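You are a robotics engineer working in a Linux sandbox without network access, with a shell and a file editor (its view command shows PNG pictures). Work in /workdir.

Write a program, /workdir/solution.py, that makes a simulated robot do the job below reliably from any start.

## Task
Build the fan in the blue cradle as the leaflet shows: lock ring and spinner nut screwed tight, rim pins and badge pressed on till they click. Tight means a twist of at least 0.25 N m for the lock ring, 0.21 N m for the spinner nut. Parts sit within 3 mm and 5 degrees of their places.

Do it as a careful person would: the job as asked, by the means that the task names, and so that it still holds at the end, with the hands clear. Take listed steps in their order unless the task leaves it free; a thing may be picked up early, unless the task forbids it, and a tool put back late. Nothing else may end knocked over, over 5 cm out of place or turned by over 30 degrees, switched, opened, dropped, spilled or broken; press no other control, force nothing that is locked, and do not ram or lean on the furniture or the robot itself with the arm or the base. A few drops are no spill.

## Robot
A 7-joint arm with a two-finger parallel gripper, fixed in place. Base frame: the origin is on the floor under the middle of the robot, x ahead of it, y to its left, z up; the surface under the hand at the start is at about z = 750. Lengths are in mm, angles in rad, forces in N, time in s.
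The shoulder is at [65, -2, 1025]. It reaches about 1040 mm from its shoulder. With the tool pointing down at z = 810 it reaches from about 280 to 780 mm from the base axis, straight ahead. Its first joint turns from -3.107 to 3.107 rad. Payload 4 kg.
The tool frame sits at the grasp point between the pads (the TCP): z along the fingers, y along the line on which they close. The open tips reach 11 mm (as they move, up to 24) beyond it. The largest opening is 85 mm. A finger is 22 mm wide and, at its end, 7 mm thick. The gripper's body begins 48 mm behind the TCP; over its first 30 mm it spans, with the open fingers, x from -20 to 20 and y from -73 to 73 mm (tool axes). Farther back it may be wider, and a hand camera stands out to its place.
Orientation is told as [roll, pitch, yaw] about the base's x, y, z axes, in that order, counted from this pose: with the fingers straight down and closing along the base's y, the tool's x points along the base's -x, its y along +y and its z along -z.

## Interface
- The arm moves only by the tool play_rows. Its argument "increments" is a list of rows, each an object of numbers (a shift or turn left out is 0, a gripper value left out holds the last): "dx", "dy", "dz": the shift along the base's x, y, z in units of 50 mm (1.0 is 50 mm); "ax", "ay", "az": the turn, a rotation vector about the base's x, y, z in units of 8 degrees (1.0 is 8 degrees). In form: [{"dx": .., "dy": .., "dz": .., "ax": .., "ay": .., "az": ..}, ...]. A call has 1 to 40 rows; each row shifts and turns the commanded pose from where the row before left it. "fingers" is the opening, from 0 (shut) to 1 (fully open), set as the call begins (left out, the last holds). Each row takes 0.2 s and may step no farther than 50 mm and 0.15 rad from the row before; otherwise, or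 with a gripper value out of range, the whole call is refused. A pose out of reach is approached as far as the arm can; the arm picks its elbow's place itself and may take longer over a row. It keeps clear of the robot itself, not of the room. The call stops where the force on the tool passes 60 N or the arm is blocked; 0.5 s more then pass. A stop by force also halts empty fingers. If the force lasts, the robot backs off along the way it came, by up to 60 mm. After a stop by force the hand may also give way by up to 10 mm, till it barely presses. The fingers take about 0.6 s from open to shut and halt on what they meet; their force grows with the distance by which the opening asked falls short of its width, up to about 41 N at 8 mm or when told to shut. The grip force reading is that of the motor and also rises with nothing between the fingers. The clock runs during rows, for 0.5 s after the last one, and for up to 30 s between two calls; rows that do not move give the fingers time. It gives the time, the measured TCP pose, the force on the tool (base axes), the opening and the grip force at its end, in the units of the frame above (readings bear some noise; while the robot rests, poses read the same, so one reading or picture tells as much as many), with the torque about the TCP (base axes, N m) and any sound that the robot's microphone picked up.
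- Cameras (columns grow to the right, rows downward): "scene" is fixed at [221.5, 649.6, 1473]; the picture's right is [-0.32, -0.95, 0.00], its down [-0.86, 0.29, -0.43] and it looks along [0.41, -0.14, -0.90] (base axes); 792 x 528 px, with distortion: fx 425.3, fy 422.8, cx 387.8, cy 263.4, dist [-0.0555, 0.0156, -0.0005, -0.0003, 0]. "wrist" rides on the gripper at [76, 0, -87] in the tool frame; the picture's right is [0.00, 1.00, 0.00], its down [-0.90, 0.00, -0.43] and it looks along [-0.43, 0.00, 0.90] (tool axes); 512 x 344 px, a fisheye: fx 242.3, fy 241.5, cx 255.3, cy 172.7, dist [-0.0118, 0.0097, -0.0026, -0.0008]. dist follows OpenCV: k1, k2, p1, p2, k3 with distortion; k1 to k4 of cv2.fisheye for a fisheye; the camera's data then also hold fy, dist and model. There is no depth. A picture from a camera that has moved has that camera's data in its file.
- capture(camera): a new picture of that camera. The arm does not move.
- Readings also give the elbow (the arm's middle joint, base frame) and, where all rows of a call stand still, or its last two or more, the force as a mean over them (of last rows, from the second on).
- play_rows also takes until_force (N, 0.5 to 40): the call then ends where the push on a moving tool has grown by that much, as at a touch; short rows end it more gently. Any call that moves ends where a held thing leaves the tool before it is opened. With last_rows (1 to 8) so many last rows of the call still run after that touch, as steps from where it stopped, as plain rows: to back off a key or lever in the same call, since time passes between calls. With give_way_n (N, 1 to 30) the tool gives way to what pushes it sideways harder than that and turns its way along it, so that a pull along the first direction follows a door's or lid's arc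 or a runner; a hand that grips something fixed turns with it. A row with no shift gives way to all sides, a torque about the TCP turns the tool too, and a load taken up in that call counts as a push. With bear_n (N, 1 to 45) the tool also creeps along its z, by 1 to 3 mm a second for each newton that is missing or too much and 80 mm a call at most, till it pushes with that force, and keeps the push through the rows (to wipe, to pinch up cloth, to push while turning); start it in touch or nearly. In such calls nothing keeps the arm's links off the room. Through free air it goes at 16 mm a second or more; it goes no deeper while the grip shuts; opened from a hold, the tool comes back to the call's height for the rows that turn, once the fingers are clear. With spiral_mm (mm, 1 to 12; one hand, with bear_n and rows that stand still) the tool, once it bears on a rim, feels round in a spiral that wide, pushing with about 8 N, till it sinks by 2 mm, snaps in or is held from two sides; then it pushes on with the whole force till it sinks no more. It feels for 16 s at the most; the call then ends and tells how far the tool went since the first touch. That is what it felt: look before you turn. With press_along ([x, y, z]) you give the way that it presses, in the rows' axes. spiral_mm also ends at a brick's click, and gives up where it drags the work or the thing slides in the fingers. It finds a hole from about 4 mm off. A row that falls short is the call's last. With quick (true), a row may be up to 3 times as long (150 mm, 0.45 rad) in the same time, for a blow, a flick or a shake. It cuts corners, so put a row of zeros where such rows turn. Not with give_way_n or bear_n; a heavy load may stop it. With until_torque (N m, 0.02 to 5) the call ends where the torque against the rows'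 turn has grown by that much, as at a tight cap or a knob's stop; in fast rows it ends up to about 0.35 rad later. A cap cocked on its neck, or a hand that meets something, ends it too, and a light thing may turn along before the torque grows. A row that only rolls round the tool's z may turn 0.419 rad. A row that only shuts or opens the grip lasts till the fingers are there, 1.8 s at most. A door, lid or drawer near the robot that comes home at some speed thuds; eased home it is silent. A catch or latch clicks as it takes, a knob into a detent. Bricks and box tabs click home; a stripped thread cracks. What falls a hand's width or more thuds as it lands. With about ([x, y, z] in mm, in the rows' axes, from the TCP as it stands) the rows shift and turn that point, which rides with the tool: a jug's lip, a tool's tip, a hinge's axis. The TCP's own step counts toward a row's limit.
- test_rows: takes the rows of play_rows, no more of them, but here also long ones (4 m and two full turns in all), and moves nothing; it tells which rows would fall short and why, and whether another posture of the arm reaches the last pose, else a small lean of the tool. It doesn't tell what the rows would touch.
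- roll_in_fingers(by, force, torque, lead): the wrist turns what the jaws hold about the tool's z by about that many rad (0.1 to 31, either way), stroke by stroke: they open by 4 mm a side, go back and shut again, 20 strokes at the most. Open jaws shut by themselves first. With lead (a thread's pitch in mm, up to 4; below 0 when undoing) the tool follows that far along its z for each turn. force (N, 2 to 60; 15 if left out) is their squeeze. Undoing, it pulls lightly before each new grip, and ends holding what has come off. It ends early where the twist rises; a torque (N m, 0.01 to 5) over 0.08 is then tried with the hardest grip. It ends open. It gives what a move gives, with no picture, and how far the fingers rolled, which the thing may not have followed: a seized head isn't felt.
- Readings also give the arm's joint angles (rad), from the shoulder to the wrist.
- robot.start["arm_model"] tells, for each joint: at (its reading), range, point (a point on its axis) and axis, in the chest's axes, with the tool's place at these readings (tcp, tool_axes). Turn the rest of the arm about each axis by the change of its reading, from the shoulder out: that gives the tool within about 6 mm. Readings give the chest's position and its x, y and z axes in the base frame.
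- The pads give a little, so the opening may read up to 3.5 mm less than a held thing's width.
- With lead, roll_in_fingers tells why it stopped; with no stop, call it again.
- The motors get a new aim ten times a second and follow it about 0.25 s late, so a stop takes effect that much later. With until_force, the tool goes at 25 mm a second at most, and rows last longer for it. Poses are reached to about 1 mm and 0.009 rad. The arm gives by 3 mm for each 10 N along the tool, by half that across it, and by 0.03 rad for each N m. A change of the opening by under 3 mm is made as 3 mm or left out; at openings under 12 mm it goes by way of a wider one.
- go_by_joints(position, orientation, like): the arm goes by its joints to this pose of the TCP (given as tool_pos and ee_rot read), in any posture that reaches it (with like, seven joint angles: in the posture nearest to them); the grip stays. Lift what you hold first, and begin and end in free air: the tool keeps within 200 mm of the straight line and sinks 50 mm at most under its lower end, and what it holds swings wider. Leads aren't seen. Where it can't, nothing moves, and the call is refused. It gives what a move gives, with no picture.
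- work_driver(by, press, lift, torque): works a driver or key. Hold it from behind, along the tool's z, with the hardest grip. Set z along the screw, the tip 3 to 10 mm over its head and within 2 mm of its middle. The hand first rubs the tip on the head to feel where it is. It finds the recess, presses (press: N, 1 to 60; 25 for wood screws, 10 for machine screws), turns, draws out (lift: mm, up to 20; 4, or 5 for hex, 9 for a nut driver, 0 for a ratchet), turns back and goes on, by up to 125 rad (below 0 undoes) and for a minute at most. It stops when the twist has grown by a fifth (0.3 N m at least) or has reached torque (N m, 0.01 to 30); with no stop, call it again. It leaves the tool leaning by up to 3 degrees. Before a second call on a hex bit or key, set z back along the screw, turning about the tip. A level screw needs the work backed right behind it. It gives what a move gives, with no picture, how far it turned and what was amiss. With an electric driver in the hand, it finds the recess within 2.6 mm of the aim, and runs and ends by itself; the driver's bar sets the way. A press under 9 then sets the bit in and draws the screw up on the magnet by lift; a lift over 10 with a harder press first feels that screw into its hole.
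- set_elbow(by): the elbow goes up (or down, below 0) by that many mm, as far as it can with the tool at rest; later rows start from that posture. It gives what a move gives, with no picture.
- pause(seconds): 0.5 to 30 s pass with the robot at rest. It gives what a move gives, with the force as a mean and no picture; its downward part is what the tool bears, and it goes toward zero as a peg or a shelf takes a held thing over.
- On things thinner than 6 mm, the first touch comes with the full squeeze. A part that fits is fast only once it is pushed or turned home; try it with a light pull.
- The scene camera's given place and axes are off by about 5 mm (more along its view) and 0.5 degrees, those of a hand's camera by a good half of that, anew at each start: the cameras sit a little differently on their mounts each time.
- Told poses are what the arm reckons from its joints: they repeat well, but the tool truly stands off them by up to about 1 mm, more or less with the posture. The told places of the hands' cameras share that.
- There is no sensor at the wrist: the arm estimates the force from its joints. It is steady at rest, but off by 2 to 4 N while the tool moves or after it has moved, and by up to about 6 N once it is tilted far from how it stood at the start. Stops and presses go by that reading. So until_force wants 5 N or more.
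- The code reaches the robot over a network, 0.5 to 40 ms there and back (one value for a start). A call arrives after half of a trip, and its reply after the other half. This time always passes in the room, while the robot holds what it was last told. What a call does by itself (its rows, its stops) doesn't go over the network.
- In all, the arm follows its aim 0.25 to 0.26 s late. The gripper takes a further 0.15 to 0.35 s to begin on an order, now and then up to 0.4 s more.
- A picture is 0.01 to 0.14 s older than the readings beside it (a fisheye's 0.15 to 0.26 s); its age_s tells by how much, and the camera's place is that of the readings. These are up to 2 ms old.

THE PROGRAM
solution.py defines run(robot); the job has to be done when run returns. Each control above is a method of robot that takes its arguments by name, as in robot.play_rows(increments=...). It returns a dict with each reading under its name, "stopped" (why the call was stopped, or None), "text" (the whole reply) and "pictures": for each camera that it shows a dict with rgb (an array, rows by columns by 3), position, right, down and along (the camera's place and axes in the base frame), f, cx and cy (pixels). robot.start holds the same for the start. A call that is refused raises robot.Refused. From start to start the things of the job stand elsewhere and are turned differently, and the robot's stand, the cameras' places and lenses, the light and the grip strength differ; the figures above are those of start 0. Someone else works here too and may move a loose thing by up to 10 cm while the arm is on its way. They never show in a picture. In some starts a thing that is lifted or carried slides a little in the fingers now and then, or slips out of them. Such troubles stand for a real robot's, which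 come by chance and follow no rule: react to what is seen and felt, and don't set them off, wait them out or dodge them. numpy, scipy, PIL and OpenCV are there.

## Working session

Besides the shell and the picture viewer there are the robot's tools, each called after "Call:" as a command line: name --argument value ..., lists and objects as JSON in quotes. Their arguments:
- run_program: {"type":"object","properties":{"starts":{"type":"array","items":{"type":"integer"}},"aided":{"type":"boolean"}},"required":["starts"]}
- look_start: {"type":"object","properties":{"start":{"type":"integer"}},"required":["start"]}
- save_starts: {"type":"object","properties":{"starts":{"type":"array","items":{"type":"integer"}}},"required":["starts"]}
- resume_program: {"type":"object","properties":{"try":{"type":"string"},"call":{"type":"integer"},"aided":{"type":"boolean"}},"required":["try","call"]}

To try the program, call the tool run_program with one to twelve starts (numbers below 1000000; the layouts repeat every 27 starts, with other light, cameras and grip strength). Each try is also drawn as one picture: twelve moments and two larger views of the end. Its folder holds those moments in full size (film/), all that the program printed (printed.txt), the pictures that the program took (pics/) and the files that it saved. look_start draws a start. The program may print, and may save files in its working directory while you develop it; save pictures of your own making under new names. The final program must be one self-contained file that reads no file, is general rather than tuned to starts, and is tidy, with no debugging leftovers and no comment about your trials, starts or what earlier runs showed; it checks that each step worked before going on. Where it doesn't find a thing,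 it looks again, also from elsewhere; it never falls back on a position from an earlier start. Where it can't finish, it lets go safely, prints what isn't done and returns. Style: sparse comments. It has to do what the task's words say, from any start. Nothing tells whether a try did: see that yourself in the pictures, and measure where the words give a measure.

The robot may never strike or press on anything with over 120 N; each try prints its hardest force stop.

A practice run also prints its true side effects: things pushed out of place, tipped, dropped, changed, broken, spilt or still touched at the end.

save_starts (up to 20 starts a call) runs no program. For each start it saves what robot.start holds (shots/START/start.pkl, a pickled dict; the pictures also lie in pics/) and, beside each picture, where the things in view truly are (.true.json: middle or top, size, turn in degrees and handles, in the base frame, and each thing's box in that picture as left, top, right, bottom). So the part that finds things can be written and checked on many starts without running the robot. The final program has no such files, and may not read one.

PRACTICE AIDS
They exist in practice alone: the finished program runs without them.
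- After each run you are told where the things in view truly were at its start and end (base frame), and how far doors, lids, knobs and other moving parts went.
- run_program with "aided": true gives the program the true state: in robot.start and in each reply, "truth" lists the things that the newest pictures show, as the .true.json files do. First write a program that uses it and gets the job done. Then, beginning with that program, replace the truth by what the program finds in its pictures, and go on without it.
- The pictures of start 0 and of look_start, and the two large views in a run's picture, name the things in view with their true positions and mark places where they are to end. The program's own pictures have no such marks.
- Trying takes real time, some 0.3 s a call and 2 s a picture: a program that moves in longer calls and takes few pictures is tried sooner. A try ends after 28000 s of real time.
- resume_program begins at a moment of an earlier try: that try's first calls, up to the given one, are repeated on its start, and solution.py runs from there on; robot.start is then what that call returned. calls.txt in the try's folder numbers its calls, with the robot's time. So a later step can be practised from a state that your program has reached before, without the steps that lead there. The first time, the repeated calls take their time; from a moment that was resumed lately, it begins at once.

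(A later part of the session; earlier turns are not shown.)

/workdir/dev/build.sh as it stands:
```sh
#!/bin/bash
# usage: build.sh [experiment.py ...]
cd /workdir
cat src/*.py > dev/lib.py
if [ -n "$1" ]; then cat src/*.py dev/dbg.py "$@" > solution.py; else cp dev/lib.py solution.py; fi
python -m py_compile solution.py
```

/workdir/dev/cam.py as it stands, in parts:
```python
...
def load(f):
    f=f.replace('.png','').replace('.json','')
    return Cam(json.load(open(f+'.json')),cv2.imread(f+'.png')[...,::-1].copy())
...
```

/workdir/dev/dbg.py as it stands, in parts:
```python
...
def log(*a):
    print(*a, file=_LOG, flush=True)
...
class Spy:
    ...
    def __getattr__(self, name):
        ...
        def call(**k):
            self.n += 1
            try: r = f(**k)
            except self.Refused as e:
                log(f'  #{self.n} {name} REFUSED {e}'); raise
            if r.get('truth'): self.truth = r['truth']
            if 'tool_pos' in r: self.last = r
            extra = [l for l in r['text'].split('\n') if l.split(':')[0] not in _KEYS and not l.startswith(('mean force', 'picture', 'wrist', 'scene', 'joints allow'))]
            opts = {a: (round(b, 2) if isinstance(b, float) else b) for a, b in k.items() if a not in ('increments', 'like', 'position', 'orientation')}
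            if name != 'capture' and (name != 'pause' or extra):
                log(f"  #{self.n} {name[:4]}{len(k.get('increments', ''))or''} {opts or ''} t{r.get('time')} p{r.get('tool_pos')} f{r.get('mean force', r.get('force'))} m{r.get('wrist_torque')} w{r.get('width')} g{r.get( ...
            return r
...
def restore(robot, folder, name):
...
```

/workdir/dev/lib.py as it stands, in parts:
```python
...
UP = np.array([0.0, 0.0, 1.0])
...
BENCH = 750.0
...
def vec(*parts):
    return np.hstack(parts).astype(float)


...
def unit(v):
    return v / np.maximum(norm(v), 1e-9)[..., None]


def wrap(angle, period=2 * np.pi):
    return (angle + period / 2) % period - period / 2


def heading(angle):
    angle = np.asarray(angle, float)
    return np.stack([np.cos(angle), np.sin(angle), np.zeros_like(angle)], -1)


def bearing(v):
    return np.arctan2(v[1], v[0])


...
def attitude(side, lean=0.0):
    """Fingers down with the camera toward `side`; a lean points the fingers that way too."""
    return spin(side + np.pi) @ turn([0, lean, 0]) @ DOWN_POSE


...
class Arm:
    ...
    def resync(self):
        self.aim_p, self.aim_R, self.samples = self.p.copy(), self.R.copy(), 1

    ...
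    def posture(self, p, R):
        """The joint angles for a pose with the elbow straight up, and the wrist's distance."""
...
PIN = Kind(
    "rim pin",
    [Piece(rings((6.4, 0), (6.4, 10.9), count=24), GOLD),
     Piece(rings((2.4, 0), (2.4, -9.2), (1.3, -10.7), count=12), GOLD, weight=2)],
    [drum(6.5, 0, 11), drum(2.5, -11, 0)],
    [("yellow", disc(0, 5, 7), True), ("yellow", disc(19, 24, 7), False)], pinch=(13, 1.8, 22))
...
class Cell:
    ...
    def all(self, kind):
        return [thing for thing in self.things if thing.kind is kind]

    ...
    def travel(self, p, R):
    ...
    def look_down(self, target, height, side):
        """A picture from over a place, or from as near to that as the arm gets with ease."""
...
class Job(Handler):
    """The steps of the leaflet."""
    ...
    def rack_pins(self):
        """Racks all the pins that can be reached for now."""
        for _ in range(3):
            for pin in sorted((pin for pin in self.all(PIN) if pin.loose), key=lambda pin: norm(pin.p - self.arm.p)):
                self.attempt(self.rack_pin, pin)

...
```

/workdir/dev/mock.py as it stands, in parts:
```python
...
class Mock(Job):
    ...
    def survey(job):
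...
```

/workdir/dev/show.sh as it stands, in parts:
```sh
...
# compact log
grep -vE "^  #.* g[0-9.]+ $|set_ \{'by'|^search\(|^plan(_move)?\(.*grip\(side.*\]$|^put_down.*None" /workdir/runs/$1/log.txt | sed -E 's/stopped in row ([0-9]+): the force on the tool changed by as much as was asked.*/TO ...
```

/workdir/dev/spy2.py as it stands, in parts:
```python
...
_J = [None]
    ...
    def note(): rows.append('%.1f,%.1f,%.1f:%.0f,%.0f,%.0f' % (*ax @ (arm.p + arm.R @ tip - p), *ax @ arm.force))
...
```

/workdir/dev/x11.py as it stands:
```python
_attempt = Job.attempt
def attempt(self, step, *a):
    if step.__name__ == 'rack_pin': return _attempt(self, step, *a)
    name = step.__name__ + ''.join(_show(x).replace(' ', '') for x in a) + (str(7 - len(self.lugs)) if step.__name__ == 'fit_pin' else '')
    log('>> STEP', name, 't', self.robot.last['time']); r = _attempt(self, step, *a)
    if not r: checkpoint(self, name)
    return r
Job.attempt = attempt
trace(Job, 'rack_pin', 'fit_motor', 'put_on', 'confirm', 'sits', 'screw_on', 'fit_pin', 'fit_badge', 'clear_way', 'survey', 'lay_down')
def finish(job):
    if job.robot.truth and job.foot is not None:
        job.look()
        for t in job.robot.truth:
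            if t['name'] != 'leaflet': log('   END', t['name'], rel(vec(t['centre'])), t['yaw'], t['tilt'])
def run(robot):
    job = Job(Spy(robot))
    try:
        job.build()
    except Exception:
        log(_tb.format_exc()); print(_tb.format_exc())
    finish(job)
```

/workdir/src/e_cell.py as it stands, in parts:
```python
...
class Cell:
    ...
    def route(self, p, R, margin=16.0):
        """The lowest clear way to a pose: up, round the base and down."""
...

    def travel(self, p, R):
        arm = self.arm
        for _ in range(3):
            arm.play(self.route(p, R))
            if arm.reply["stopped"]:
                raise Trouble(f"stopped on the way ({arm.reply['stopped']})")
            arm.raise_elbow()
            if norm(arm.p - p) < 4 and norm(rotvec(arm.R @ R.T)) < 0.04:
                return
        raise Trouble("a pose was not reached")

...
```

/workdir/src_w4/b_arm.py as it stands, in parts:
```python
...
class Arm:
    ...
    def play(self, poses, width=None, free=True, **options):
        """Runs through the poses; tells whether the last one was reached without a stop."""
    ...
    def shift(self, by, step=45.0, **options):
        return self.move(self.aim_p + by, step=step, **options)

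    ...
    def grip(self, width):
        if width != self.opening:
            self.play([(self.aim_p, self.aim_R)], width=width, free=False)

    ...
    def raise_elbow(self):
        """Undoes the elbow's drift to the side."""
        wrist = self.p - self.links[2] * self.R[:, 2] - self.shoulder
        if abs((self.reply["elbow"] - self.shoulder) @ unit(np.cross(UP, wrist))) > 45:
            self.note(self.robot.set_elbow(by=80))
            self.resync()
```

```bash
cd /workdir && python - <<'E'
import pickle
s=pickle.load(open('shots/32/start.pkl','rb'))
print(s.keys())
import pprint; pprint.pprint(s['arm_model'], width=200)
print(s['text'][:1500])
E
grep -n "joint 1\|TROUBLE" runs/038_start32/log.txt | head -8 | cut -c1-400
```

```text
dict_keys(['stopped', 'text', 'time', 'tool_pos', 'ee_rot', 'force', 'wrist_torque', 'width', 'grip_force', 'joint angles', 'elbow', 'chest position', 'chest axes', 'pictures', 'arm_model'])
{'at': [1.56382, 0.14155, -0.03089, 1.50744, 0.00419, 1.49103, 1.54741],
 'axis': [[0.0, 0.0, 1.0], [-1.0, 0.0069, 0.0], [-0.001, -0.141, -0.99], [-0.9997, -0.0237, 0.0044], [0.0239, -0.9967, 0.0779], [-0.9997, -0.024, 0.0002], [0.0003, -0.0016, 1.0]],
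 'point': [[60.0, 0.0, -128.4], [65.4, 0.0, 0.0], [72.0, 29.6, 208.3], [65.8, 59.1, 416.6], [54.4, 266.7, 400.4], [51.7, 372.3, 392.1], [51.5, 372.5, 224.7]],
 'range': [[-3.05433, 3.05433], [-2.19911, 2.19911], [-3.05433, 3.05433], [0.03491, 2.53073], [-3.05433, 3.05433], [-2.04204, 2.04204], [-3.05433, 3.05433]],
 'slides': [False, False, False, False, False, False, False],
 'tcp': [51.5, 372.8, 82.6],
 'tool_axes': [[-1.0, -0.0005, 0.0003], [-0.0005, 1.0, 0.0016], [-0.0003, 0.0016, -1.0]]}
time: 0.0
tool_pos: [51.3, 372.9, 1107.5]
ee_rot: [0.002, 0.0, 0.002]
force: [0.0, 0.0, 0.0]
wrist_torque: [0.0, 0.0, 0.0]
width: 85.2
grip_force: 0.1
joint angles: [1.564, 0.141, -0.031, 1.508, 0.003, 1.491, 1.548]
elbow: [66.1, 59.0, 1441.1]
chest position: [0.0, -0.0, 1024.7]
chest axes: [[1.0, 0.0004, 0.0], [-0.0004, 1.0, 0.0], [0.0, 0.0, 1.0]]
136:rack_pin(rim pin@[-100.3  135.6    6.5]y-80t90) TROUBLE stopped on the way (stopped in row 23: the held thing left the tool; the commanded pose is now the measured one)
151:  #141 play12  t246.9 p[326.8, 358.0, 960.0] f[-1.3, 0.8, -0.9] m[-0.13, -0.26, 0.19] w22.4 g0.0 out of reach, approached as far as the arm can: row 5 (row 5: joint 1 at its end (1 is at the shoulder); short by 21.0 mm and 0.052 rad)
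153:  #143 play8  t248.5 p[326.8, 357.9, 960.0] f[-1.3, 0.8, -0.9] m[-0.11, -0.25, 0.2] w22.4 g0.1 out of reach, approached as far as the arm can: row 1 (row 1: joint 1 at its end (1 is at the shoulder); short by 28.0 mm and 0.07 rad)
155:  #145 play8  t250.1 p[326.8, 358.0, 960.0] f[-1.3, 0.7, -0.8] m[-0.11, -0.24, 0.22] w22.4 g0.0 out of reach, approached as far as the arm can: row 1 (row 1: joint 1 at its end (1 is at the shoulder); short by 28.0 mm and 0.07 rad)
157:rack_pin(rim pin@[ 16.7 142.4   6.5]y-262t90) TROUBLE a pose was not reached
161:  #148 play14  t253.0 p[326.7, 358.3, 960.2] f[-1.6, 0.7, -1.4] m[-0.06, -0.2, 0.14] w22.4 g0.1 out of reach, approached as far as the arm can: row 1 (row 1: joint 1 at its end (1 is at the shoulder); short by 13.0 mm and 0.087 rad)
163:  #150 play14  t254.7 p[327.4, 359.0, 961.5] f[-1.0, 1.5, -0.8] m[-0.23, -0.07, 0.0] w22.4 g0.1 out of reach, approached as far as the arm can: row 1 (row 1: joint 1 at its end (1 is at the shoulder); short by 14.0 mm and 0.105 rad)
165:  #152 play14  t256.2 p[327.5, 360.0, 961.3] f[-0.5, 1.3, -1.0] m[-0.23, -0.09, 0.17] w22.4 g0.1 out of reach, approached as far as the arm can: row 1 (row 1: joint 1 at its end (1 is at the shoulder); short by 13.0 mm and 0.087 rad)
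```

```bash
cd /workdir && python - <<'E'
s=open('dev/dbg.py').read()
s=s.replace(""" w{r.get('width')} g{r.get('grip_force')}", """, """ q{[round(x, 1) for x in r.get('joint angles', [])[:3]]} w{r.get('width')} g{r.get('grip_force')}", """)
open('dev/dbg.py','w').write(s)
E
cat > dev/x13.py <<'E'
def run(robot):
    job = Job(Spy(robot))
    try:
        job.survey(); job.rack_pins()
    except Exception:
        log(_tb.format_exc()); print(_tb.format_exc())
E
dev/build.sh dev/spy2.py dev/x11.py dev/x13.py; cat dev/mock.py
```

```text
import sys,pickle,json,os,time; os.chdir('/tmp'); sys.path.insert(0,'/workdir'); sys.path.insert(0,'/workdir/dev')
import lib as S
from lib import *
np.set_printoptions(precision=0,suppress=True)
TRUE = {'fan motor': MOTOR, 'dished rear guard': REAR_GUARD, 'shaft collar': COLLAR, 'small impeller': IMPELLER, 'small front guard': FRONT_GUARD,
        'lock ring': RING, 'spinner nut': NUT, 'centre badge': BADGE, 'rim pin': PIN, 'leaflet': LEAFLET}
lay=pickle.load(open('/workdir/dev/lay.pkl','rb'))
class Refused(Exception): pass
class Rb:
    Refused=Refused
    def __init__(s,n):
        s.start=pickle.load(open(f'/workdir/shots/{n}/start.pkl','rb')); s.r=dict(s.start); s.p=vec(s.r['tool_pos']); s.R=DOWN_POSE.copy(); s.n=0
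    def out(s,**k):
        arm=s.job.arm; q=arm.posture(s.p,s.R)[0]
        return dict(s.r,**{'tool_pos':s.p.copy(),'ee_rot':Rotation.from_matrix(s.R@DOWN_POSE.T).as_euler('xyz'),'joint angles':q,'elbow':arm.shoulder+400*UP,'stopped':None,'text':''},**k) if not k else {**s.out(),**k}
    def play_rows(s,increments,fingers=None,**o):
        s.n+=1
        for r in increments:
            d=vec(r['dx'],r['dy'],r['dz'])*50; w=vec(r['ax'],r['ay'],r['az'])*8*DEG
            if norm(d)>50 or norm(w)>0.15: raise Refused(f'row {norm(d)} {norm(w)}')
            if s.job.arm.span(s.p+d,turn(w)@s.R)>s.job.arm.longest+6: s.job.notes.append('REACH'); return s.out(text='out of reach')
            s.p=s.p+d; s.R=turn(w)@s.R
        if fingers is not None: s.r['width']=fingers*85
        return s.out()
    def pause(s,**k): return s.out()
    def roll_in_fingers(s,**k): s.p=s.p-7*UP; return s.out(**{'stopped':'torque asked for','fingers rolled':37})
S.fit=lambda views,pieces,p,R,*a,**k:(p,R,1.0)
class Mock(Job):
    def __init__(s,n):
        super().__init__(Rb(n)); s.robot.job=s; s.n=n; s.notes=[]
    def survey(job):
        s=job.n; C,a=lay[s]; a=45*round(a/45)*DEG; C=vec(C,BENCH)
        job.cradle=Thing(CRADLE,C,spin(a)); job.rack=Thing(RACK,C+spin(a)@RACK_AT,spin(a)); job.things=[job.cradle,job.rack]
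        R=spin(a)@turn([0,26*DEG,0]); job.things.append(Thing(LEAFLET,C+spin(a)@vec(205,-120,0)+96*R[:,0],R))
        for t in json.load(open(f'/workdir/shots/{s}/pics/000_scene.true.json'))['things']:
            k=TRUE[t['name']]; y=t['yaw']*DEG; c=vec(t['centre'])
            if k is LEAFLET: continue
            if k is IMPELLER: c=c+spin(y)@vec(-6.3,4.6,0)
            if k is PIN:
                if 100<t['tilt']<150: y+=2.6
                c=c-5.5*heading(y)*np.sin(t['tilt']*DEG)
            job.things.append(Thing(k,*resting(k,c,y,t['tilt']*DEG*(k is PIN))))
        job.spots=np.array([C+spin(a)@vec(u,v,0) for u in range(-180,300,25) for v in range(-450,451,25)])
        job.miss=[k.name for k,c in PARTS.items() if len(job.all(k))<c]
    def rel(s,p): return (p-s.cradle.p)@s.cradle.R
    def look(s): return None
    def locate(s,t): return True
    def holding(s): return s.held is not None
    def peek(s): pass
    def bias(s,l): return 0
    def check_hold(s,*a,**k): return True
    def find_missing(s): pass
    def lower(s,p,R,*a,**k): return s.arm.move(*tool_for(s.hold,p,R))
    def press(s,tip,p,*a,**k): s.arm.move(p-s.arm.aim_R@tip); s.arm.sounds='snap'; return True
    def move(s,t,*a):
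        p=s.rel(t.p); r=super().move(t,*a); s.notes.append(('m:' if r else 'X:')+t.kind.name.split()[-1]+('' if r else str(p[:2]))); return r
    def attempt(s,step,*a):
        def f(*a):
            try: return step(*a)
            except Trouble as e: step.__name__!='rack_pin' and s.notes.append(f'!{step.__name__}:{e}'); raise
        s.notes.append('|') if step.__name__ in('fit_motor','fit_rear_guard','fit_front_guard') else 0
        return super().attempt(f,*a)
if __name__=='__main__':
  import itertools
  for s in [int(x) for x in sys.argv[1:]] or [x if x in lay else x+27 for x in range(27)]:
    job=Mock(s); t0=time.time(); print(s,end=' '); job.build()
    print('    ',job.miss or '',' '.join(k+(f'*{n}' if n>1 else '') for k,n in ((k,len(list(g))) for k,g in itertools.groupby(job.notes)))[:420],round(time.time()-t0),'s',flush=True)
```

Call:
run_program --starts '[32]' --aided true

```text
start 32: the program ran to its end; ended at 408 s after 252 calls; force stops 0; side effects: none; picture: runs/039_start32/film.png
truly, at the start (base frame, mm): fan motor middle [706.0, 152.0, 813.0], turned 150.0 degrees; dished rear guard middle [97.0, 571.0, 772.0], turned -49.0 degrees; shaft collar middle [644.0, 238.0, 755.0], turned -97.0 degrees; small impeller middle [308.0, 694.0, 761.0], turned -47.0 degrees; small front guard middle [542.0, 59.0, 782.0], turned -141.0 degrees; lock ring middle [510.0, 433.0, 757.0], turned -53.0 degrees; spinner nut middle [513.0, 295.0, 761.0], turned -132.0 degrees; centre badge middle [178.0, 768.0, 755.0], turned 12.0 degrees; rim pin middle [226.0, 448.0, 756.0], turned -36.0 degrees; rim pin middle [286.0, 473.0, 756.0], turned 98.0 degrees; rim pin middle [288.0, 287.0, 756.0], turned -116.0 degrees; rim pin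 middle [208.0, 386.0, 756.0], turned -80.0 degrees; rim pin middle [449.0, 506.0, 756.0], turned 150.0 degrees; rim pin middle [559.0, 345.0, 756.0], turned -156.0 degrees
truly, at the end (base frame, mm): fan motor middle [706.0, 152.0, 813.0], turned 150.0 degrees; dished rear guard middle [97.0, 571.0, 772.0], turned -49.0 degrees; shaft collar middle [644.0, 238.0, 755.0], turned -97.0 degrees; small impeller middle [308.0, 694.0, 761.0], turned -47.0 degrees; small front guard middle [542.0, 59.0, 782.0], turned -141.0 degrees; lock ring middle [510.0, 433.0, 757.0], turned -53.0 degrees; spinner nut middle [513.0, 295.0, 761.0], turned -132.0 degrees; centre badge middle [178.0, 768.0, 755.0], turned 12.0 degrees; rim pin middle [243.0, 252.0, 766.0], turned 151.0 degrees; rim pin middle [195.0, 300.0, 766.0], turned 120.0 degrees; rim pin middle [219.0, 276.0, 766.0], turned 42.0 degrees; rim pin middle [314.0, 181.0, 766.0], turned 48.0 degrees; rim pin middle [291.0, 204.0, 766.0], turned -29.0 degrees; rim pin middle [266.0, 228.0, 766.0], turned 1.0 degrees
```

```bash
cd /workdir && grep -E "^  #|TROUBLE" runs/039_start32/log.txt | grep -E "play[0-9]{2}|play[5-9] |set_|TROUB" | sed -E 's/ f\[[^]]*\] m\[[^]]*\]//; s/ +/ /g; s/ g[0-9.]+//' | cut -c1-120 | head -90
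```

```text
 #1 play19 t4.3 p[137.8, 320.1, 1079.5] q[1.3, -0.3, 0.0] w85.2 
 #4 play9 t8.9 p[120.3, 607.7, 1041.0] q[1.6, 0.5, -0.1] w85.2 
 #7 play10 t12.6 p[345.8, 338.2, 1038.7] q[0.9, 0.1, -0.0] w85.2 
 #10 play10 t16.2 p[570.8, 71.0, 1038.4] q[0.1, 0.3, 0.2] w85.2 
 #13 play26 t23.7 p[322.2, 316.6, 914.5] q[1.2, 0.4, 0.4] w85.2 
 #16 play14 t28.1 p[322.3, 316.6, 915.3] q[0.9, 0.4, 0.0] w85.2 
 #19 play13 t32.4 p[322.6, 316.8, 915.4] q[0.6, 0.4, -0.4] w85.2 
 #20 set_ {'by': 80} t33.2 p[322.5, 316.9, 915.4] q[0.6, 0.4, -0.4] w85.2 out of reach, approached as far as the arm can
 #23 play14 t37.6 p[322.3, 316.4, 913.8] q[0.3, 0.5, -0.8] w85.2 
 #24 set_ {'by': 80} t39.1 p[322.3, 316.7, 914.1] q[0.6, 0.4, -0.4] w85.2 out of reach, approached as far as the arm can
 #27 play14 t43.6 p[260.2, 381.6, 915.3] q[0.6, 0.4, -0.3] w85.2 
 #30 play25 t50.2 p[384.4, 252.5, 915.9] q[1.5, 0.4, 0.7] w85.2 
 #31 set_ {'by': 80} t51.4 p[384.9, 252.3, 915.6] q[1.4, 0.4, 0.6] w85.2 out of reach, approached as far as the arm can:
 #35 play18 t68.2 p[290.8, 291.9, 815.1] q[0.9, 0.5, 0.0] w22.4 
 #39 play8 {'until_force': 7} t72.7 p[290.8, 291.9, 776.2] q[0.9, 0.6, 0.0] w22.4 
 #42 play14 t78.7 p[368.1, 502.1, 796.6] q[1.2, 0.9, 0.4] w12.8 
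 #43 set_ {'by': 80} t79.7 p[368.4, 502.1, 796.5] q[1.2, 0.9, 0.3] w12.8 out of reach, approached as far as the arm can:
 #44 play18 {'until_force': 5} t83.9 p[368.2, 501.9, 776.1] q[1.2, 0.9, 0.3] w12.8 stopped in row 18: the force on the t
 #48 play33 t94.5 p[384.6, 492.6, 812.5] q[0.4, 1.5, -0.8] w22.4 
 #49 set_ {'by': 80} t96.3 p[384.5, 493.0, 812.9] q[0.5, 1.4, -0.3] w22.4 out of reach, approached as far as the arm can
 #53 play8 {'until_force': 7} t100.5 p[387.6, 495.2, 772.6] q[0.5, 1.5, -0.3] w22.4 
 #58 play22 t108.8 p[227.3, 290.8, 818.8] q[1.3, 0.8, 0.5] w12.8 
 #59 set_ {'by': 80} t109.8 p[227.2, 291.1, 818.5] q[1.3, 0.8, 0.3] w12.8 out of reach, approached as far as the arm can
 #63 play11 {'until_force': 5} t114.5 p[226.1, 290.1, 792.6] q[1.3, 0.8, 0.3] w12.8 
 #69 play12 t122.3 p[565.1, 347.3, 816.2] q[0.8, 1.0, 0.5] w22.4 
 #70 set_ {'by': 80} t123.4 p[564.7, 347.0, 815.7] q[0.8, 0.9, 0.4] w22.4 out of reach, approached as far as the arm can
 #74 play11 t128.8 p[527.3, 344.5, 959.5] q[1.2, 0.6, 0.7] w84.8 
 #75 set_ {'by': 80} t130.7 p[527.0, 345.4, 958.9] q[0.9, 0.5, 0.1] w84.8 out of reach, approached as far as the arm can
 #78 play14 t135.1 p[547.9, 315.1, 959.0] q[0.0, 0.6, -0.6] w84.8 
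 #79 set_ {'by': 80} t136.9 p[547.3, 314.3, 958.9] q[0.4, 0.5, -0.0] w84.8 out of reach, approached as far as the arm ca
 #83 play9 t142.8 p[567.3, 288.4, 815.7] q[0.6, 0.9, 0.1] w22.4 
 #87 play8 {'until_force': 7} t147.2 p[566.4, 289.1, 775.4] q[0.6, 0.9, 0.1] w22.4 
 #90 play21 t154.2 p[580.1, 290.7, 795.0] q[0.8, 1.0, 0.7] w12.8 
 #91 set_ {'by': 80} t155.8 p[580.9, 290.9, 795.0] q[0.7, 0.9, 0.3] w12.8 out of reach, approached as far as the arm can
 #92 play18 {'until_force': 5} t159.8 p[580.6, 291.1, 774.9] q[0.7, 1.0, 0.3] w12.8 stopped in row 17: the force on the 
 #96 play33 t170.6 p[586.6, 274.9, 812.5] q[-0.3, 1.4, -1.0] w22.0 
 #97 set_ {'by': 80} t172.8 p[586.6, 275.1, 813.0] q[-0.1, 1.2, -0.3] w22.0 
 #101 play8 {'until_force': 7} t177.0 p[588.7, 273.0, 772.5] q[-0.1, 1.3, -0.3] w22.0 
 #106 play23 t185.5 p[278.7, 239.9, 818.4] q[1.0, 0.8, 0.3] w12.8 
 #107 set_ {'by': 80} t186.6 p[278.8, 239.9, 818.2] q[0.9, 0.8, 0.2] w12.8 out of reach, approached as far as the arm ca
 #111 play11 {'until_force': 5} t191.2 p[278.1, 239.0, 792.4] q[0.9, 0.8, 0.2] w12.8 
 #117 play14 t199.5 p[206.7, 391.2, 815.9] q[1.1, 0.6, -0.1] w22.4 
 #121 play8 {'until_force': 7} t203.9 p[208.3, 390.6, 775.7] q[1.2, 0.7, -0.1] w22.4 
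 #124 play17 t210.2 p[296.9, 538.2, 796.8] q[1.4, 0.9, 0.5] w12.8 
 #125 set_ {'by': 80} t211.2 p[296.9, 537.7, 796.5] q[1.3, 0.9, 0.4] w12.8 out of reach, approached as far as the arm ca
 #126 play18 {'until_force': 5} t215.4 p[296.8, 537.7, 775.9] q[1.3, 0.9, 0.4] w12.8 stopped in row 18: the force on the
 #130 play33 t226.2 p[316.0, 531.5, 813.1] q[0.5, 1.4, -0.8] w22.4 
 #131 set_ {'by': 80} t227.9 p[316.0, 531.6, 813.3] q[0.6, 1.3, -0.3] w22.4 out of reach, approached as far as the arm c
 #135 play8 {'until_force': 7} t232.2 p[315.0, 529.1, 773.1] q[0.6, 1.4, -0.3] w22.4 
 #140 play31 t242.3 p[329.3, 188.2, 817.9] q[0.9, 0.8, 0.6] w12.8 
 #141 set_ {'by': 80} t243.7 p[329.7, 188.2, 818.3] q[0.8, 0.8, 0.3] w12.8 out of reach, approached as far as the arm ca
 #145 play11 {'until_force': 5} t248.3 p[329.2, 189.2, 792.7] q[0.8, 0.8, 0.3] w12.8 
 #151 play16 t256.9 p[286.2, 468.1, 816.2] q[1.1, 0.7, -0.0] w22.4 
 #155 play8 {'until_force': 7} t261.3 p[286.7, 467.5, 775.4] q[1.1, 0.8, -0.0] w22.4 
 #158 play9 t265.9 p[297.2, 502.1, 795.5] q[1.0, 0.9, -0.3] w12.8 
 #159 set_ {'by': 80} t267.1 p[297.2, 502.8, 794.9] q[1.1, 0.8, -0.1] w12.8 out of reach, approached as far as the arm c
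 #160 play18 {'until_force': 5} t271.1 p[297.2, 502.2, 775.1] q[1.1, 0.9, -0.1] w12.8 stopped in row 17: the force on th
 #164 play10 t277.0 p[315.2, 495.1, 813.4] q[0.4, 1.3, -0.5] w22.4 
 #165 set_ {'by': 80} t278.7 p[314.7, 495.4, 813.1] q[0.6, 1.2, -0.1] w22.0 out of reach, approached as far as the arm c
 #169 play8 {'until_force': 7} t283.0 p[314.6, 492.1, 773.4] q[0.6, 1.3, -0.1] w22.4 
 #174 play22 t291.3 p[194.4, 317.1, 818.5] q[1.7, 0.8, 0.7] w12.8 
 #175 set_ {'by': 80} t292.9 p[194.3, 317.6, 819.0] q[1.5, 0.8, 0.3] w12.8 out of reach, approached as far as the arm ca
 #179 play11 {'until_force': 5} t297.4 p[195.3, 317.3, 792.4] q[1.4, 0.8, 0.2] w12.8 
 #185 play13 t305.5 p[222.4, 450.8, 816.1] q[1.2, 0.7, -0.1] w22.4 
 #189 play8 {'until_force': 7} t309.9 p[222.8, 450.5, 774.7] q[1.2, 0.8, -0.1] w22.4 
 #192 play21 t316.9 p[280.2, 484.7, 795.6] q[1.5, 0.9, 0.6] w12.8 
 #193 set_ {'by': 80} t318.2 p[279.8, 484.6, 795.7] q[1.3, 0.8, 0.3] w12.8 out of reach, approached as far as the arm ca
 #194 play18 {'until_force': 5} t322.1 p[279.3, 484.5, 775.7] q[1.3, 0.8, 0.3] w12.8 stopped in row 17: the force on the
 #198 play33 t332.8 p[298.5, 481.7, 812.9] q[0.5, 1.4, -0.8] w22.4 
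 #199 set_ {'by': 80} t334.6 p[298.6, 481.9, 813.2] q[0.7, 1.3, -0.2] w22.4 out of reach, approached as far as the arm c
 #203 play8 {'until_force': 7} t338.7 p[299.5, 481.3, 772.7] q[0.7, 1.4, -0.2] w22.4 
 #208 play20 t346.7 p[231.8, 263.7, 817.8] q[1.8, 0.7, 0.5] w12.4 
 #209 set_ {'by': 80} t347.7 p[231.8, 263.7, 817.9] q[1.7, 0.6, 0.5] w12.4 out of reach, approached as far as the arm ca
 #213 play11 {'until_force': 5} t352.2 p[231.2, 263.6, 792.4] q[1.7, 0.7, 0.4] w12.4 
 #219 play9 t359.4 p[454.6, 503.6, 815.6] q[0.9, 1.0, 0.1] w22.4 
 #223 play8 {'until_force': 7} t363.8 p[454.0, 503.5, 775.3] q[0.9, 1.0, 0.0] w22.4 
 #226 play25 t371.6 p[439.8, 501.2, 795.2] q[1.2, 1.1, 0.7] w12.8 
 #227 set_ {'by': 80} t373.2 p[439.9, 501.5, 795.1] q[1.1, 1.0, 0.3] w12.8 out of reach, approached as far as the arm ca
 #228 play18 {'until_force': 5} t377.3 p[439.2, 501.7, 775.0] q[1.1, 1.0, 0.3] w12.8 stopped in row 18: the force on the
 #232 play10 t383.3 p[422.7, 511.4, 813.1] q[1.7, 1.4, 0.9] w22.0 
 #233 set_ {'by': 80} t385.3 p[422.2, 511.2, 813.3] q[1.5, 1.3, 0.3] w22.0 out of reach, approached as far as the arm ca
 #237 play8 {'until_force': 7} t389.4 p[421.8, 510.4, 772.0] q[1.5, 1.3, 0.3] w22.0 
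 #242 play19 t397.3 p[300.3, 194.2, 817.0] q[-0.1, 0.6, -0.4] w12.8 
 #243 set_ {'by': 80} t398.4 p[301.1, 194.4, 817.4] q[0.0, 0.6, -0.3] w12.8 out of reach, approached as far as the arm c
 #247 play11 {'until_force': 5} t403.0 p[301.5, 193.2, 792.6] q[0.0, 0.7, -0.3] w12.8 
```

```bash
cd /workdir && grep -E "^  #|TROUBLE" runs/038_start32/log.txt | sed -n '/#111 /,/#143 /p' | head -30 | sed -E 's/ f\[[^]]*\] m\[[^]]*\]//; s/ +/ /g; s/ g[0-9.]+//' | cut -c1-190; ls runs/038_start32 | head -20; ls runs/038_start32/pics | sed -n 30,60p
```

```text
 #111 set_ {'by': 80} t194.3 p[296.9, 537.6, 795.5] w12.8 out of reach, approached as far as the arm can: row 1
 #112 play18 {'until_force': 5} t198.5 p[297.1, 537.4, 776.1] w12.8 stopped in row 18: the force on the tool changed by as much as was asked; the commanded pose now lies on the row's line, a
 #113 play1 {'fingers': 0.16} t199.7 p[297.1, 537.5, 776.0] w14.4 
 #114 play1 {'fingers': 0.26} t200.9 p[297.1, 537.5, 776.1] w22.4 
 #115 play3 t202.0 p[296.7, 537.9, 815.6] w22.4 
 #116 play33 t209.2 p[316.0, 531.6, 812.4] w22.4 
 #117 set_ {'by': 80} t211.2 p[315.6, 531.2, 812.5] w22.4 out of reach, approached as far as the arm can: row 1
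 #120 play1 t213.2 p[316.4, 531.5, 795.6] w22.4 
 #121 play8 {'until_force': 7} t215.4 p[315.4, 531.1, 773.1] w22.4 
 #122 play1 {'fingers': 0.0} t216.5 p[315.4, 531.1, 773.2] w12.8 
 #123 play3 t217.6 p[315.0, 531.8, 813.2] w12.8 
 #126 play31 t223.7 p[352.3, 267.4, 840.7] w0.0 stopped in row 23: the held thing left the tool; the commanded pose is now the measured one
rack_pin(rim pin@[-100.3 135.6 6.5]y-80t90) TROUBLE stopped on the way (stopped in row 23: the held thing left the tool; the commanded pose is now the measured one)
 #128 play1 {'fingers': 0.16} t225.9 p[352.5, 267.7, 840.8] w14.0 
 #129 play1 {'fingers': 0.26} t227.0 p[352.4, 267.7, 840.7] w22.0 
 #130 play1 t227.7 p[352.4, 267.7, 840.7] w22.0 
 #131 play5 {'until_force': 12} t229.3 p[352.3, 267.7, 860.8] w22.0 
 #132 play1 {'fingers': 1.0} t230.8 p[352.4, 267.7, 860.8] w85.2 
 #133 play18 t235.1 p[305.4, 259.1, 958.9] w85.2 
 #136 play14 t239.5 p[329.8, 232.8, 959.0] w85.2 
 #137 set_ {'by': 80} t241.1 p[329.9, 232.7, 958.9] w85.2 out of reach, approached as far as the arm can: row 1
 #140 play1 {'fingers': 0.26} t244.4 p[329.8, 232.8, 959.0] w22.4 
 #141 play12 t246.9 p[326.8, 358.0, 960.0] w22.4 out of reach, approached as far as the arm can: row 5 (row 5: joint 1 at its end (1 is at the shoulder); short by 21.0 mm and 0.052 rad)
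 #142 set_ {'by': 80} t247.8 p[326.8, 358.0, 960.1] w22.4 out of reach, approached as far as the arm can: row 1
 #143 play8 t248.5 p[326.8, 357.9, 960.0] w22.4 out of reach, approached as far as the arm can: row 1 (row 1: joint 1 at its end (1 is at the shoulder); short by 28.0 mm and 0.07 rad)
calls.txt
ck_rack_pins.pkl
ck_survey.pkl
film
film.png
log.txt
pics
printed.txt
s01_rim_pin.jpg
s02_rim_pin.jpg
s03_fit_rim_pin.jpg
s04_fit_rack.jpg
s05_fit_rim_pin.jpg
s06_rim_pin.jpg
s07_rim_pin.jpg
s08_fit_rim_pin.jpg
s09_fit_rack.jpg
s10_fit_rim_pin.jpg
s11_rim_pin.jpg
s12_rim_pin.jpg
073_wrist.png
078_wrist.json
078_wrist.png
086_wrist.json
086_wrist.png
090_wrist.json
090_wrist.png
106_wrist.json
106_wrist.png
113_wrist.json
113_wrist.png
116_wrist.json
116_wrist.png
124_wrist.json
124_wrist.png
129_wrist.json
129_wrist.png
145_wrist.json
145_wrist.png
151_wrist.json
151_wrist.png
163_wrist.json
163_wrist.png
167_wrist.json
167_wrist.png
195_wrist.json
195_wrist.png
226_wrist.json
226_wrist.png
257_wrist.json
257_wrist.png
```

```bash
cd /workdir && cat > dev/x14.py <<'E'
def run(robot):
    job = restore(robot, '038_start32', 'survey'); _J[0] = job
    arm = job.arm; arm.note(robot.start); arm.resync(); arm.opening = 85
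    log(robot.start['joint angles'])
    pin = job.all(PIN)[0]; pin.p = vec(352, 268, 756)
    try:
        place = vec(352.4, 260, BENCH); outward = bearing(place - arm.shoulder)
        for a in (-0.6, 0.6): job.look_down(place, 320, outward + a); log(arm.reply['joint angles'], arm.reply['elbow'], arm.posture(arm.p, arm.R))
        job.travel(vec(322, 520, 815), attitude(1.2)); log(arm.reply['joint angles'])
    except Exception:
        log(_tb.format_exc()); print(_tb.format_exc())
    print(open('log.txt').read())
E
dev/build.sh dev/spy2.py dev/x11.py dev/x14.py
```

```text
(no output)
```

Call:
resume_program --try "038_start32" --call 132

```text
start 32: the program ran to its end; ended at 246 s after 8 calls; force stops 0; side effects: none; picture: runs/040_start32/film.png
truly, at the start (base frame, mm): fan motor middle [706.0, 152.0, 813.0], turned 150.0 degrees; dished rear guard middle [97.0, 571.0, 772.0], turned -49.0 degrees; shaft collar middle [644.0, 238.0, 755.0], turned -97.0 degrees; small impeller middle [308.0, 694.0, 761.0], turned -47.0 degrees; small front guard middle [542.0, 59.0, 782.0], turned -141.0 degrees; lock ring middle [510.0, 433.0, 757.0], turned -53.0 degrees; spinner nut middle [513.0, 295.0, 761.0], turned -132.0 degrees; centre badge middle [178.0, 768.0, 755.0], turned 12.0 degrees; rim pin middle [226.0, 448.0, 756.0], turned -36.0 degrees; rim pin middle [286.0, 473.0, 756.0], turned 98.0 degrees; rim pin middle [288.0, 287.0, 756.0], turned -116.0 degrees; rim pin middle [208.0, 386.0, 756.0], turned -80.0 degrees; rim pin middle [449.0, 506.0, 756.0], turned 150.0 degrees; rim pin middle [559.0, 345.0, 756.0], turned -156.0 degrees
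truly, at the end (base frame, mm): fan motor middle [706.0, 152.0, 813.0], turned 150.0 degrees; dished rear guard middle [97.0, 571.0, 772.0], turned -49.0 degrees; shaft collar middle [568.0, 300.0, 755.0], turned -101.0 degrees; small impeller middle [308.0, 694.0, 761.0], turned -47.0 degrees; small front guard middle [542.0, 59.0, 782.0], turned -141.0 degrees; lock ring middle [510.0, 433.0, 757.0], turned -53.0 degrees; spinner nut middle [513.0, 295.0, 761.0], turned -132.0 degrees; centre badge middle [178.0, 768.0, 755.0], turned 12.0 degrees; rim pin middle [226.0, 448.0, 756.0], turned -36.0 degrees; rim pin middle [286.0, 473.0, 756.0], turned 98.0 degrees; rim pin middle [218.0, 276.0, 766.0], turned 47.0 degrees; rim pin middle [335.0, 275.0, 757.0], turned 11.0 degrees; rim pin middle [449.0, 506.0, 756.0], turned 150.0 degrees; rim pin middle [266.0, 228.0, 766.0], turned 29.0 degrees; leaflet middle [678.0, 530.0, 883.0], turned -45.0 degrees
restored survey 34 54.9 230.8
[0.805, 0.768, 0.405, 1.539, -0.445, 1.412, 0.86]
  #35 play18  t235.0 p[320.1, 255.8, 958.4] f[-1.3, 1.3, 0.6] m[-0.18, -0.17, -0.04] q[2.0, 0.1, 1.1] w85.2 g0.0 
[2.04, 0.108, 1.079, 2.22, 0.396, 0.614, -1.147] [45.0, 49.7, 1442.0] (array([ 1.07,  0.08,  0.  ,  2.2 ,  0.57,  0.68, -1.36]), np.float64(347.26047581259667))
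  #38 play15  t239.7 p[344.7, 228.5, 958.9] f[-1.4, 0.6, -0.1] m[-0.06, -0.09, 0.06] q[1.1, 0.1, 0.8] w85.2 g0.0 
[1.127, 0.084, 0.813, 2.224, -0.67, 0.726, 1.48] [84.0, 33.1, 1444.0] (array([ 0.38,  0.08,  0.  ,  2.2 , -0.58,  0.68,  1.36]), np.float64(346.1845996392064))
  #41 play12  t243.7 p[322.2, 519.7, 814.2] f[-1.1, 0.7, 0.5] m[-0.13, -0.16, 0.08] q[1.4, 0.9, 0.7] w85.2 g0.1 
  #42 set_ {'by': 80} t245.6 p[322.2, 520.1, 815.1] f[-1.2, 0.5, -0.1] m[-0.04, -0.27, 0.09] q[1.1, 0.9, 0.1] w85.2 g0.1 out of reach, approached as far as the arm can: row 1
[1.15, 0.866, 0.094, 1.29, -0.087, 0.993, 0.157]
```

```bash
cd /workdir && cp -r src src_w5 && python - <<'E'
s=open('src/e_cell.py').read()
s=s.replace('''    def travel(self, p, R):
        arm = self.arm
        for _ in range(3):
            arm.play(self.route(p, R))
''','''    def unwind(self):
        """Turns the upper arm back, which can wind up when the elbow passes over the shoulder."""
        arm = self.arm
        side = bearing(arm.p - arm.shoulder)
        p, R = vec(arm.shoulder[:2], 1080) + 400 * heading(side), attitude(side)
        if not arm.play(self.route(p, R)):
            arm.shift(max(p[2] - arm.p[2], 0) * UP)
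        arm.note(self.robot.go_by_joints(position=p.tolist(), orientation=[0, 0, float(wrap(side + np.pi))],
                                         like=arm.posture(p, R)[0].tolist()))
        arm.resync()

    def travel(self, p, R):
        arm = self.arm
        for tries in range(4):
            if tries == 2 or abs(arm.reply["joint angles"][2]) > 1.7:
                self.unwind()
            arm.play(self.route(p, R))
''')
open('src/e_cell.py','w').write(s)
s=open('src/b_arm.py').read()
s=s.replace('''        """Undoes the elbow's drift to the side."""
        wrist = self.p - self.links[2] * self.R[:, 2] - self.shoulder
        if abs((self.reply["elbow"] - self.shoulder) @ unit(np.cross(UP, wrist))) > 45:
''','''        """Undoes the elbow's drift to the side, unless it is about to stand over the shoulder."""
        q = self.posture(self.p, self.R)[0]
        if abs((self.reply["elbow"] - self.shoulder) @ heading(q[0] + np.pi / 2)) > 45 and abs(q[1]) > 0.15:
''')
open('src/b_arm.py','w').write(s)
E
cat > dev/x14.py <<'E'
def run(robot):
    job = restore(robot, '038_start32', 'survey'); _J[0] = job
    arm = job.arm; arm.note(robot.start); arm.resync(); arm.opening = 22
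    log(robot.start['joint angles'])
    try:
        job.travel(vec(322, 520, 815), attitude(1.2)); log(arm.reply['joint angles'])
        arm.grip(85)
        rng = np.random.default_rng(0)
        for k in range(14):
            place = vec(arm.shoulder[:2], BENCH) + rng.uniform(280, 420) * heading(rng.uniform(0.2, 1.3)); outward = bearing(place - arm.shoulder)
            for a in (-0.6, 0.6):
                job.look = lambda: None
                job.look_down(place, rng.choice([320, 400]), outward + a)
            job.travel(vec(322, 520, 835), attitude(rng.uniform(0, 2.4)))
    except Exception:
        log(_tb.format_exc()); print(_tb.format_exc())
E
dev/build.sh dev/spy2.py dev/x11.py dev/x14.py
```

```text
(no output)
```

Call:
resume_program --try "038_start32" --call 141

```text
start 32: the program ran to its end; ended at 475 s after 71 calls; force stops 0; side effects: none; picture: runs/041_start32/film.png
truly, at the start (base frame, mm): fan motor middle [706.0, 152.0, 813.0], turned 150.0 degrees; dished rear guard middle [97.0, 571.0, 772.0], turned -49.0 degrees; shaft collar middle [644.0, 238.0, 755.0], turned -97.0 degrees; small impeller middle [308.0, 694.0, 761.0], turned -47.0 degrees; small front guard middle [542.0, 59.0, 782.0], turned -141.0 degrees; lock ring middle [510.0, 433.0, 757.0], turned -53.0 degrees; spinner nut middle [513.0, 295.0, 761.0], turned -132.0 degrees; centre badge middle [178.0, 768.0, 755.0], turned 12.0 degrees; rim pin middle [226.0, 448.0, 756.0], turned -36.0 degrees; rim pin middle [286.0, 473.0, 756.0], turned 98.0 degrees; rim pin middle [288.0, 287.0, 756.0], turned -116.0 degrees; rim pin middle [208.0, 386.0, 756.0], turned -80.0 degrees; rim pin middle [449.0, 506.0, 756.0], turned 150.0 degrees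; rim pin middle [559.0, 345.0, 756.0], turned -156.0 degrees
truly, at the end (base frame, mm): fan motor middle [706.0, 152.0, 813.0], turned 150.0 degrees; dished rear guard middle [97.0, 571.0, 772.0], turned -49.0 degrees; shaft collar middle [568.0, 300.0, 755.0], turned -101.0 degrees; small impeller middle [308.0, 694.0, 761.0], turned -47.0 degrees; small front guard middle [542.0, 59.0, 782.0], turned -141.0 degrees; lock ring middle [510.0, 433.0, 757.0], turned -53.0 degrees; spinner nut middle [513.0, 295.0, 761.0], turned -132.0 degrees; centre badge middle [178.0, 768.0, 755.0], turned 12.0 degrees; rim pin middle [226.0, 448.0, 756.0], turned -36.0 degrees; rim pin middle [286.0, 473.0, 756.0], turned 98.0 degrees; rim pin middle [218.0, 276.0, 766.0], turned 47.0 degrees; rim pin middle [335.0, 275.0, 757.0], turned 11.0 degrees; rim pin middle [449.0, 506.0, 756.0], turned 150.0 degrees; rim pin middle [266.0, 228.0, 766.0], turned 29.0 degrees; leaflet middle [678.0, 530.0, 883.0], turned -45.0 degrees
```

```bash
cd /workdir && sed -E 's/ f\[[^]]*\] m\[[^]]*\]//; s/ +/ /g; s/ w[0-9.]+ g[0-9.]+//; s/out of reach, approached as far as the arm can/OOR/; s/ t[0-9.]+//' runs/041_start32/log.txt | cut -c1-150 | head -80
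```

```text
restored survey 34 54.9 246.9
[3.06, -0.742, 1.674, 1.833, 0.773, 1.103, -0.049]
 #35 play9 p[326.8, 358.0, 960.1] q[3.1, -0.7, 1.7] OOR: row 1 (row 1: joint 1 at its end (1 is at the shoulder); short by 32.0 mm and 0.087 rad)
 #36 set_ {'by': 80} p[326.8, 357.9, 960.0] q[3.1, -0.7, 1.7] OOR: row 1
 #37 play9 p[326.8, 358.0, 960.0] q[3.1, -0.7, 1.7] OOR: row 1 (row 1: joint 1 at its end (1 is at the shoulder); short by 32.0 mm and 0.087 rad)
 #38 set_ {'by': 80} p[326.8, 358.0, 960.0] q[3.1, -0.7, 1.7] OOR: row 1
 #39 play10 p[311.7, 334.8, 1080.2] q[3.1, -0.6, 1.5] OOR: row 8 (row 8: joint 1 at its end (1 is at the shoulder); short by 6.0 mm and 0.087 rad)
 #40 play1 p[311.7, 334.9, 1080.2] q[3.1, -0.6, 1.5] 
 #41 go_b p[298.8, 321.0, 1080.2] q[0.9, 0.2, -0.0] 
 #42 play11 p[322.5, 519.3, 814.9] q[1.1, 0.9, -0.1] 
[1.052, 0.867, -0.091, 1.29, 0.082, 0.988, 0.044]
 #43 play1 {'fingers': 1.0} p[322.2, 519.9, 815.2] q[1.1, 0.9, -0.1] 
 #44 play19 p[352.4, 179.7, 959.2] q[1.2, 0.0, 0.3] 
 #45 play15 p[369.7, 147.1, 959.4] q[1.8, -0.2, 1.5] 
 #46 play17 p[386.2, 355.2, 958.7] q[3.1, -0.9, 1.6] OOR: row 9 (row 9: joint 1 at its end (1 is at the shoulder); short by 25.0 mm and 0.07 rad)
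 #47 set_ {'by': 80} p[385.9, 354.9, 958.7] q[3.1, -0.9, 1.7] OOR: row 1
 #48 play9 p[386.0, 354.9, 958.7] q[3.1, -0.9, 1.7] OOR: row 1 (row 1: joint 1 at its end (1 is at the shoulder); short by 28.0 mm and 0.087 rad)
 #49 set_ {'by': 80} p[386.0, 355.0, 958.7] q[3.1, -0.9, 1.7] OOR: row 1
 #50 play7 p[331.4, 294.2, 1080.4] q[3.0, -0.7, 1.5] 
 #51 go_b p[330.8, 295.0, 1080.2] q[0.8, 0.2, 0.0] 
 #52 play12 p[321.8, 520.1, 835.0] q[1.1, 0.8, 0.1] 
 #53 play13 p[174.3, 349.2, 1039.0] q[1.5, -0.0, -0.1] 
 #54 play14 p[209.2, 336.8, 1038.9] q[1.3, -0.0, 0.4] 
 #55 play10 p[321.7, 519.9, 834.6] q[1.3, 0.9, 0.4] 
 #56 set_ {'by': 80} p[321.6, 519.5, 834.7] q[1.3, 0.8, 0.3] OOR: row 1
 #57 play16 p[154.3, 317.0, 959.2] q[1.6, 0.0, 0.0] 
 #58 play16 p[187.2, 304.2, 1039.1] q[1.9, -0.2, 0.9] 
 #59 play22 p[322.2, 519.7, 835.4] q[1.4, 0.9, 0.6] 
 #60 set_ {'by': 80} p[321.9, 520.2, 835.2] q[1.3, 0.8, 0.3] OOR: row 1
 #61 play17 p[418.8, 104.8, 1039.5] q[1.1, -0.0, 0.5] 
 #62 play15 p[427.3, 70.4, 1039.3] q[1.4, -0.3, 1.3] 
 #63 play18 p[322.5, 519.9, 835.4] q[1.3, 0.8, 0.3] 
 #64 play9 p[308.5, 280.0, 958.6] q[1.9, 0.1, 0.8] 
 #65 play15 p[335.1, 254.5, 958.9] q[0.8, 0.1, 0.4] 
 #66 play11 p[322.0, 520.5, 835.4] q[1.3, 0.9, 0.5] 
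 #67 set_ {'by': 80} p[322.3, 520.0, 834.9] q[1.3, 0.9, 0.3] OOR: row 1
 #68 play18 p[296.3, 102.0, 959.5] q[1.5, -0.2, 0.5] 
 #69 set_ {'by': 80} p[296.6, 101.8, 959.6] q[1.5, -0.2, 0.5] OOR: row 1
 #70 play16 p[309.4, 68.3, 1038.1] q[1.9, -1.0, 0.7] 
 #71 set_ {'by': 80} p[309.5, 68.2, 1038.2] q[1.5, -0.8, 0.8] 
 #72 play19 p[321.2, 520.3, 835.0] q[1.2, 0.8, 0.3] 
 #73 play19 p[325.1, 212.3, 959.1] q[1.9, 0.0, 1.0] 
 #74 play16 p[347.1, 183.5, 1039.6] q[2.2, -0.8, 1.0] 
 #75 play19 p[322.4, 520.3, 835.0] q[1.2, 0.8, 0.2] 
 #76 play24 p[258.3, 288.1, 1039.8] q[1.8, -0.1, 0.5] 
 #77 play15 p[286.9, 265.5, 1039.4] q[2.2, -0.5, 1.1] 
 #78 play14 p[322.5, 519.4, 835.1] q[1.3, 0.9, 0.4] 
 #79 set_ {'by': 80} p[322.3, 519.5, 835.6] q[1.2, 0.8, 0.3] OOR: row 1
 #80 play13 p[193.6, 238.7, 1039.0] q[1.5, -0.2, 0.0] 
 #81 play14 p[223.5, 219.1, 1038.7] q[2.0, -0.6, 0.8] 
 #82 set_ {'by': 80} p[223.6, 218.7, 1038.7] q[1.2, -0.3, 0.5] OOR: row 1
 #83 play16 p[321.8, 520.4, 835.8] q[1.3, 0.9, 0.4] 
 #84 set_ {'by': 80} p[322.5, 519.9, 835.1] q[1.2, 0.8, 0.3] OOR: row 1
 #85 play10 p[165.4, 303.4, 959.0] q[1.9, -0.0, 0.3] 
 #86 play16 p[199.7, 290.2, 1039.2] q[2.4, -0.6, 1.0] 
 #87 play16 p[321.8, 520.5, 834.7] q[1.3, 0.9, 0.5] 
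 #88 set_ {'by': 80} p[321.6, 520.7, 835.1] q[1.3, 0.9, 0.4] OOR: row 1
 #89 play17 p[334.4, 189.6, 1039.2] q[1.6, -0.1, 0.6] 
 #90 play15 p[353.3, 160.1, 1038.8] q[1.9, -0.7, 1.1] 
 #91 play15 p[321.7, 520.1, 835.6] q[1.3, 0.9, 0.5] 
 #92 set_ {'by': 80} p[321.7, 520.1, 835.3] q[1.3, 0.9, 0.4] OOR: row 1
 #93 play10 p[161.2, 291.8, 958.6] q[2.1, -0.1, 0.5] 
 #94 play15 p[195.0, 278.5, 958.4] q[2.4, -0.4, 1.3] 
 #95 play10 p[322.2, 520.2, 835.3] q[1.3, 0.9, 0.5] 
 #96 set_ {'by': 80} p[322.3, 520.2, 835.1] q[1.3, 0.9, 0.3] OOR: row 1
 #97 play14 p[160.1, 245.1, 959.5] q[1.9, -0.2, 0.2] 
 #98 play16 p[193.0, 230.3, 1038.1] q[2.3, -0.8, 0.8] 
 #99 set_ {'by': 80} p[192.9, 230.6, 1039.3] q[1.8, -0.5, 0.7] 
 #100 play17 p[321.9, 519.8, 834.1] q[1.5, 1.0, 0.9] 
 #101 set_ {'by': 80} p[322.2, 520.3, 834.4] q[1.2, 0.8, 0.2] OOR: row 1
 #102 play18 p[418.2, 115.0, 1038.8] q[1.0, -0.0, 0.5] 
 #103 play16 p[428.4, 81.1, 958.5] q[1.0, 0.2, 1.2] 
 #104 play16 p[322.6, 519.8, 834.4] q[1.6, 1.1, 1.1] 
 #105 set_ {'by': 80} p[322.6, 519.5, 835.3] q[1.2, 0.8, 0.2] 
```

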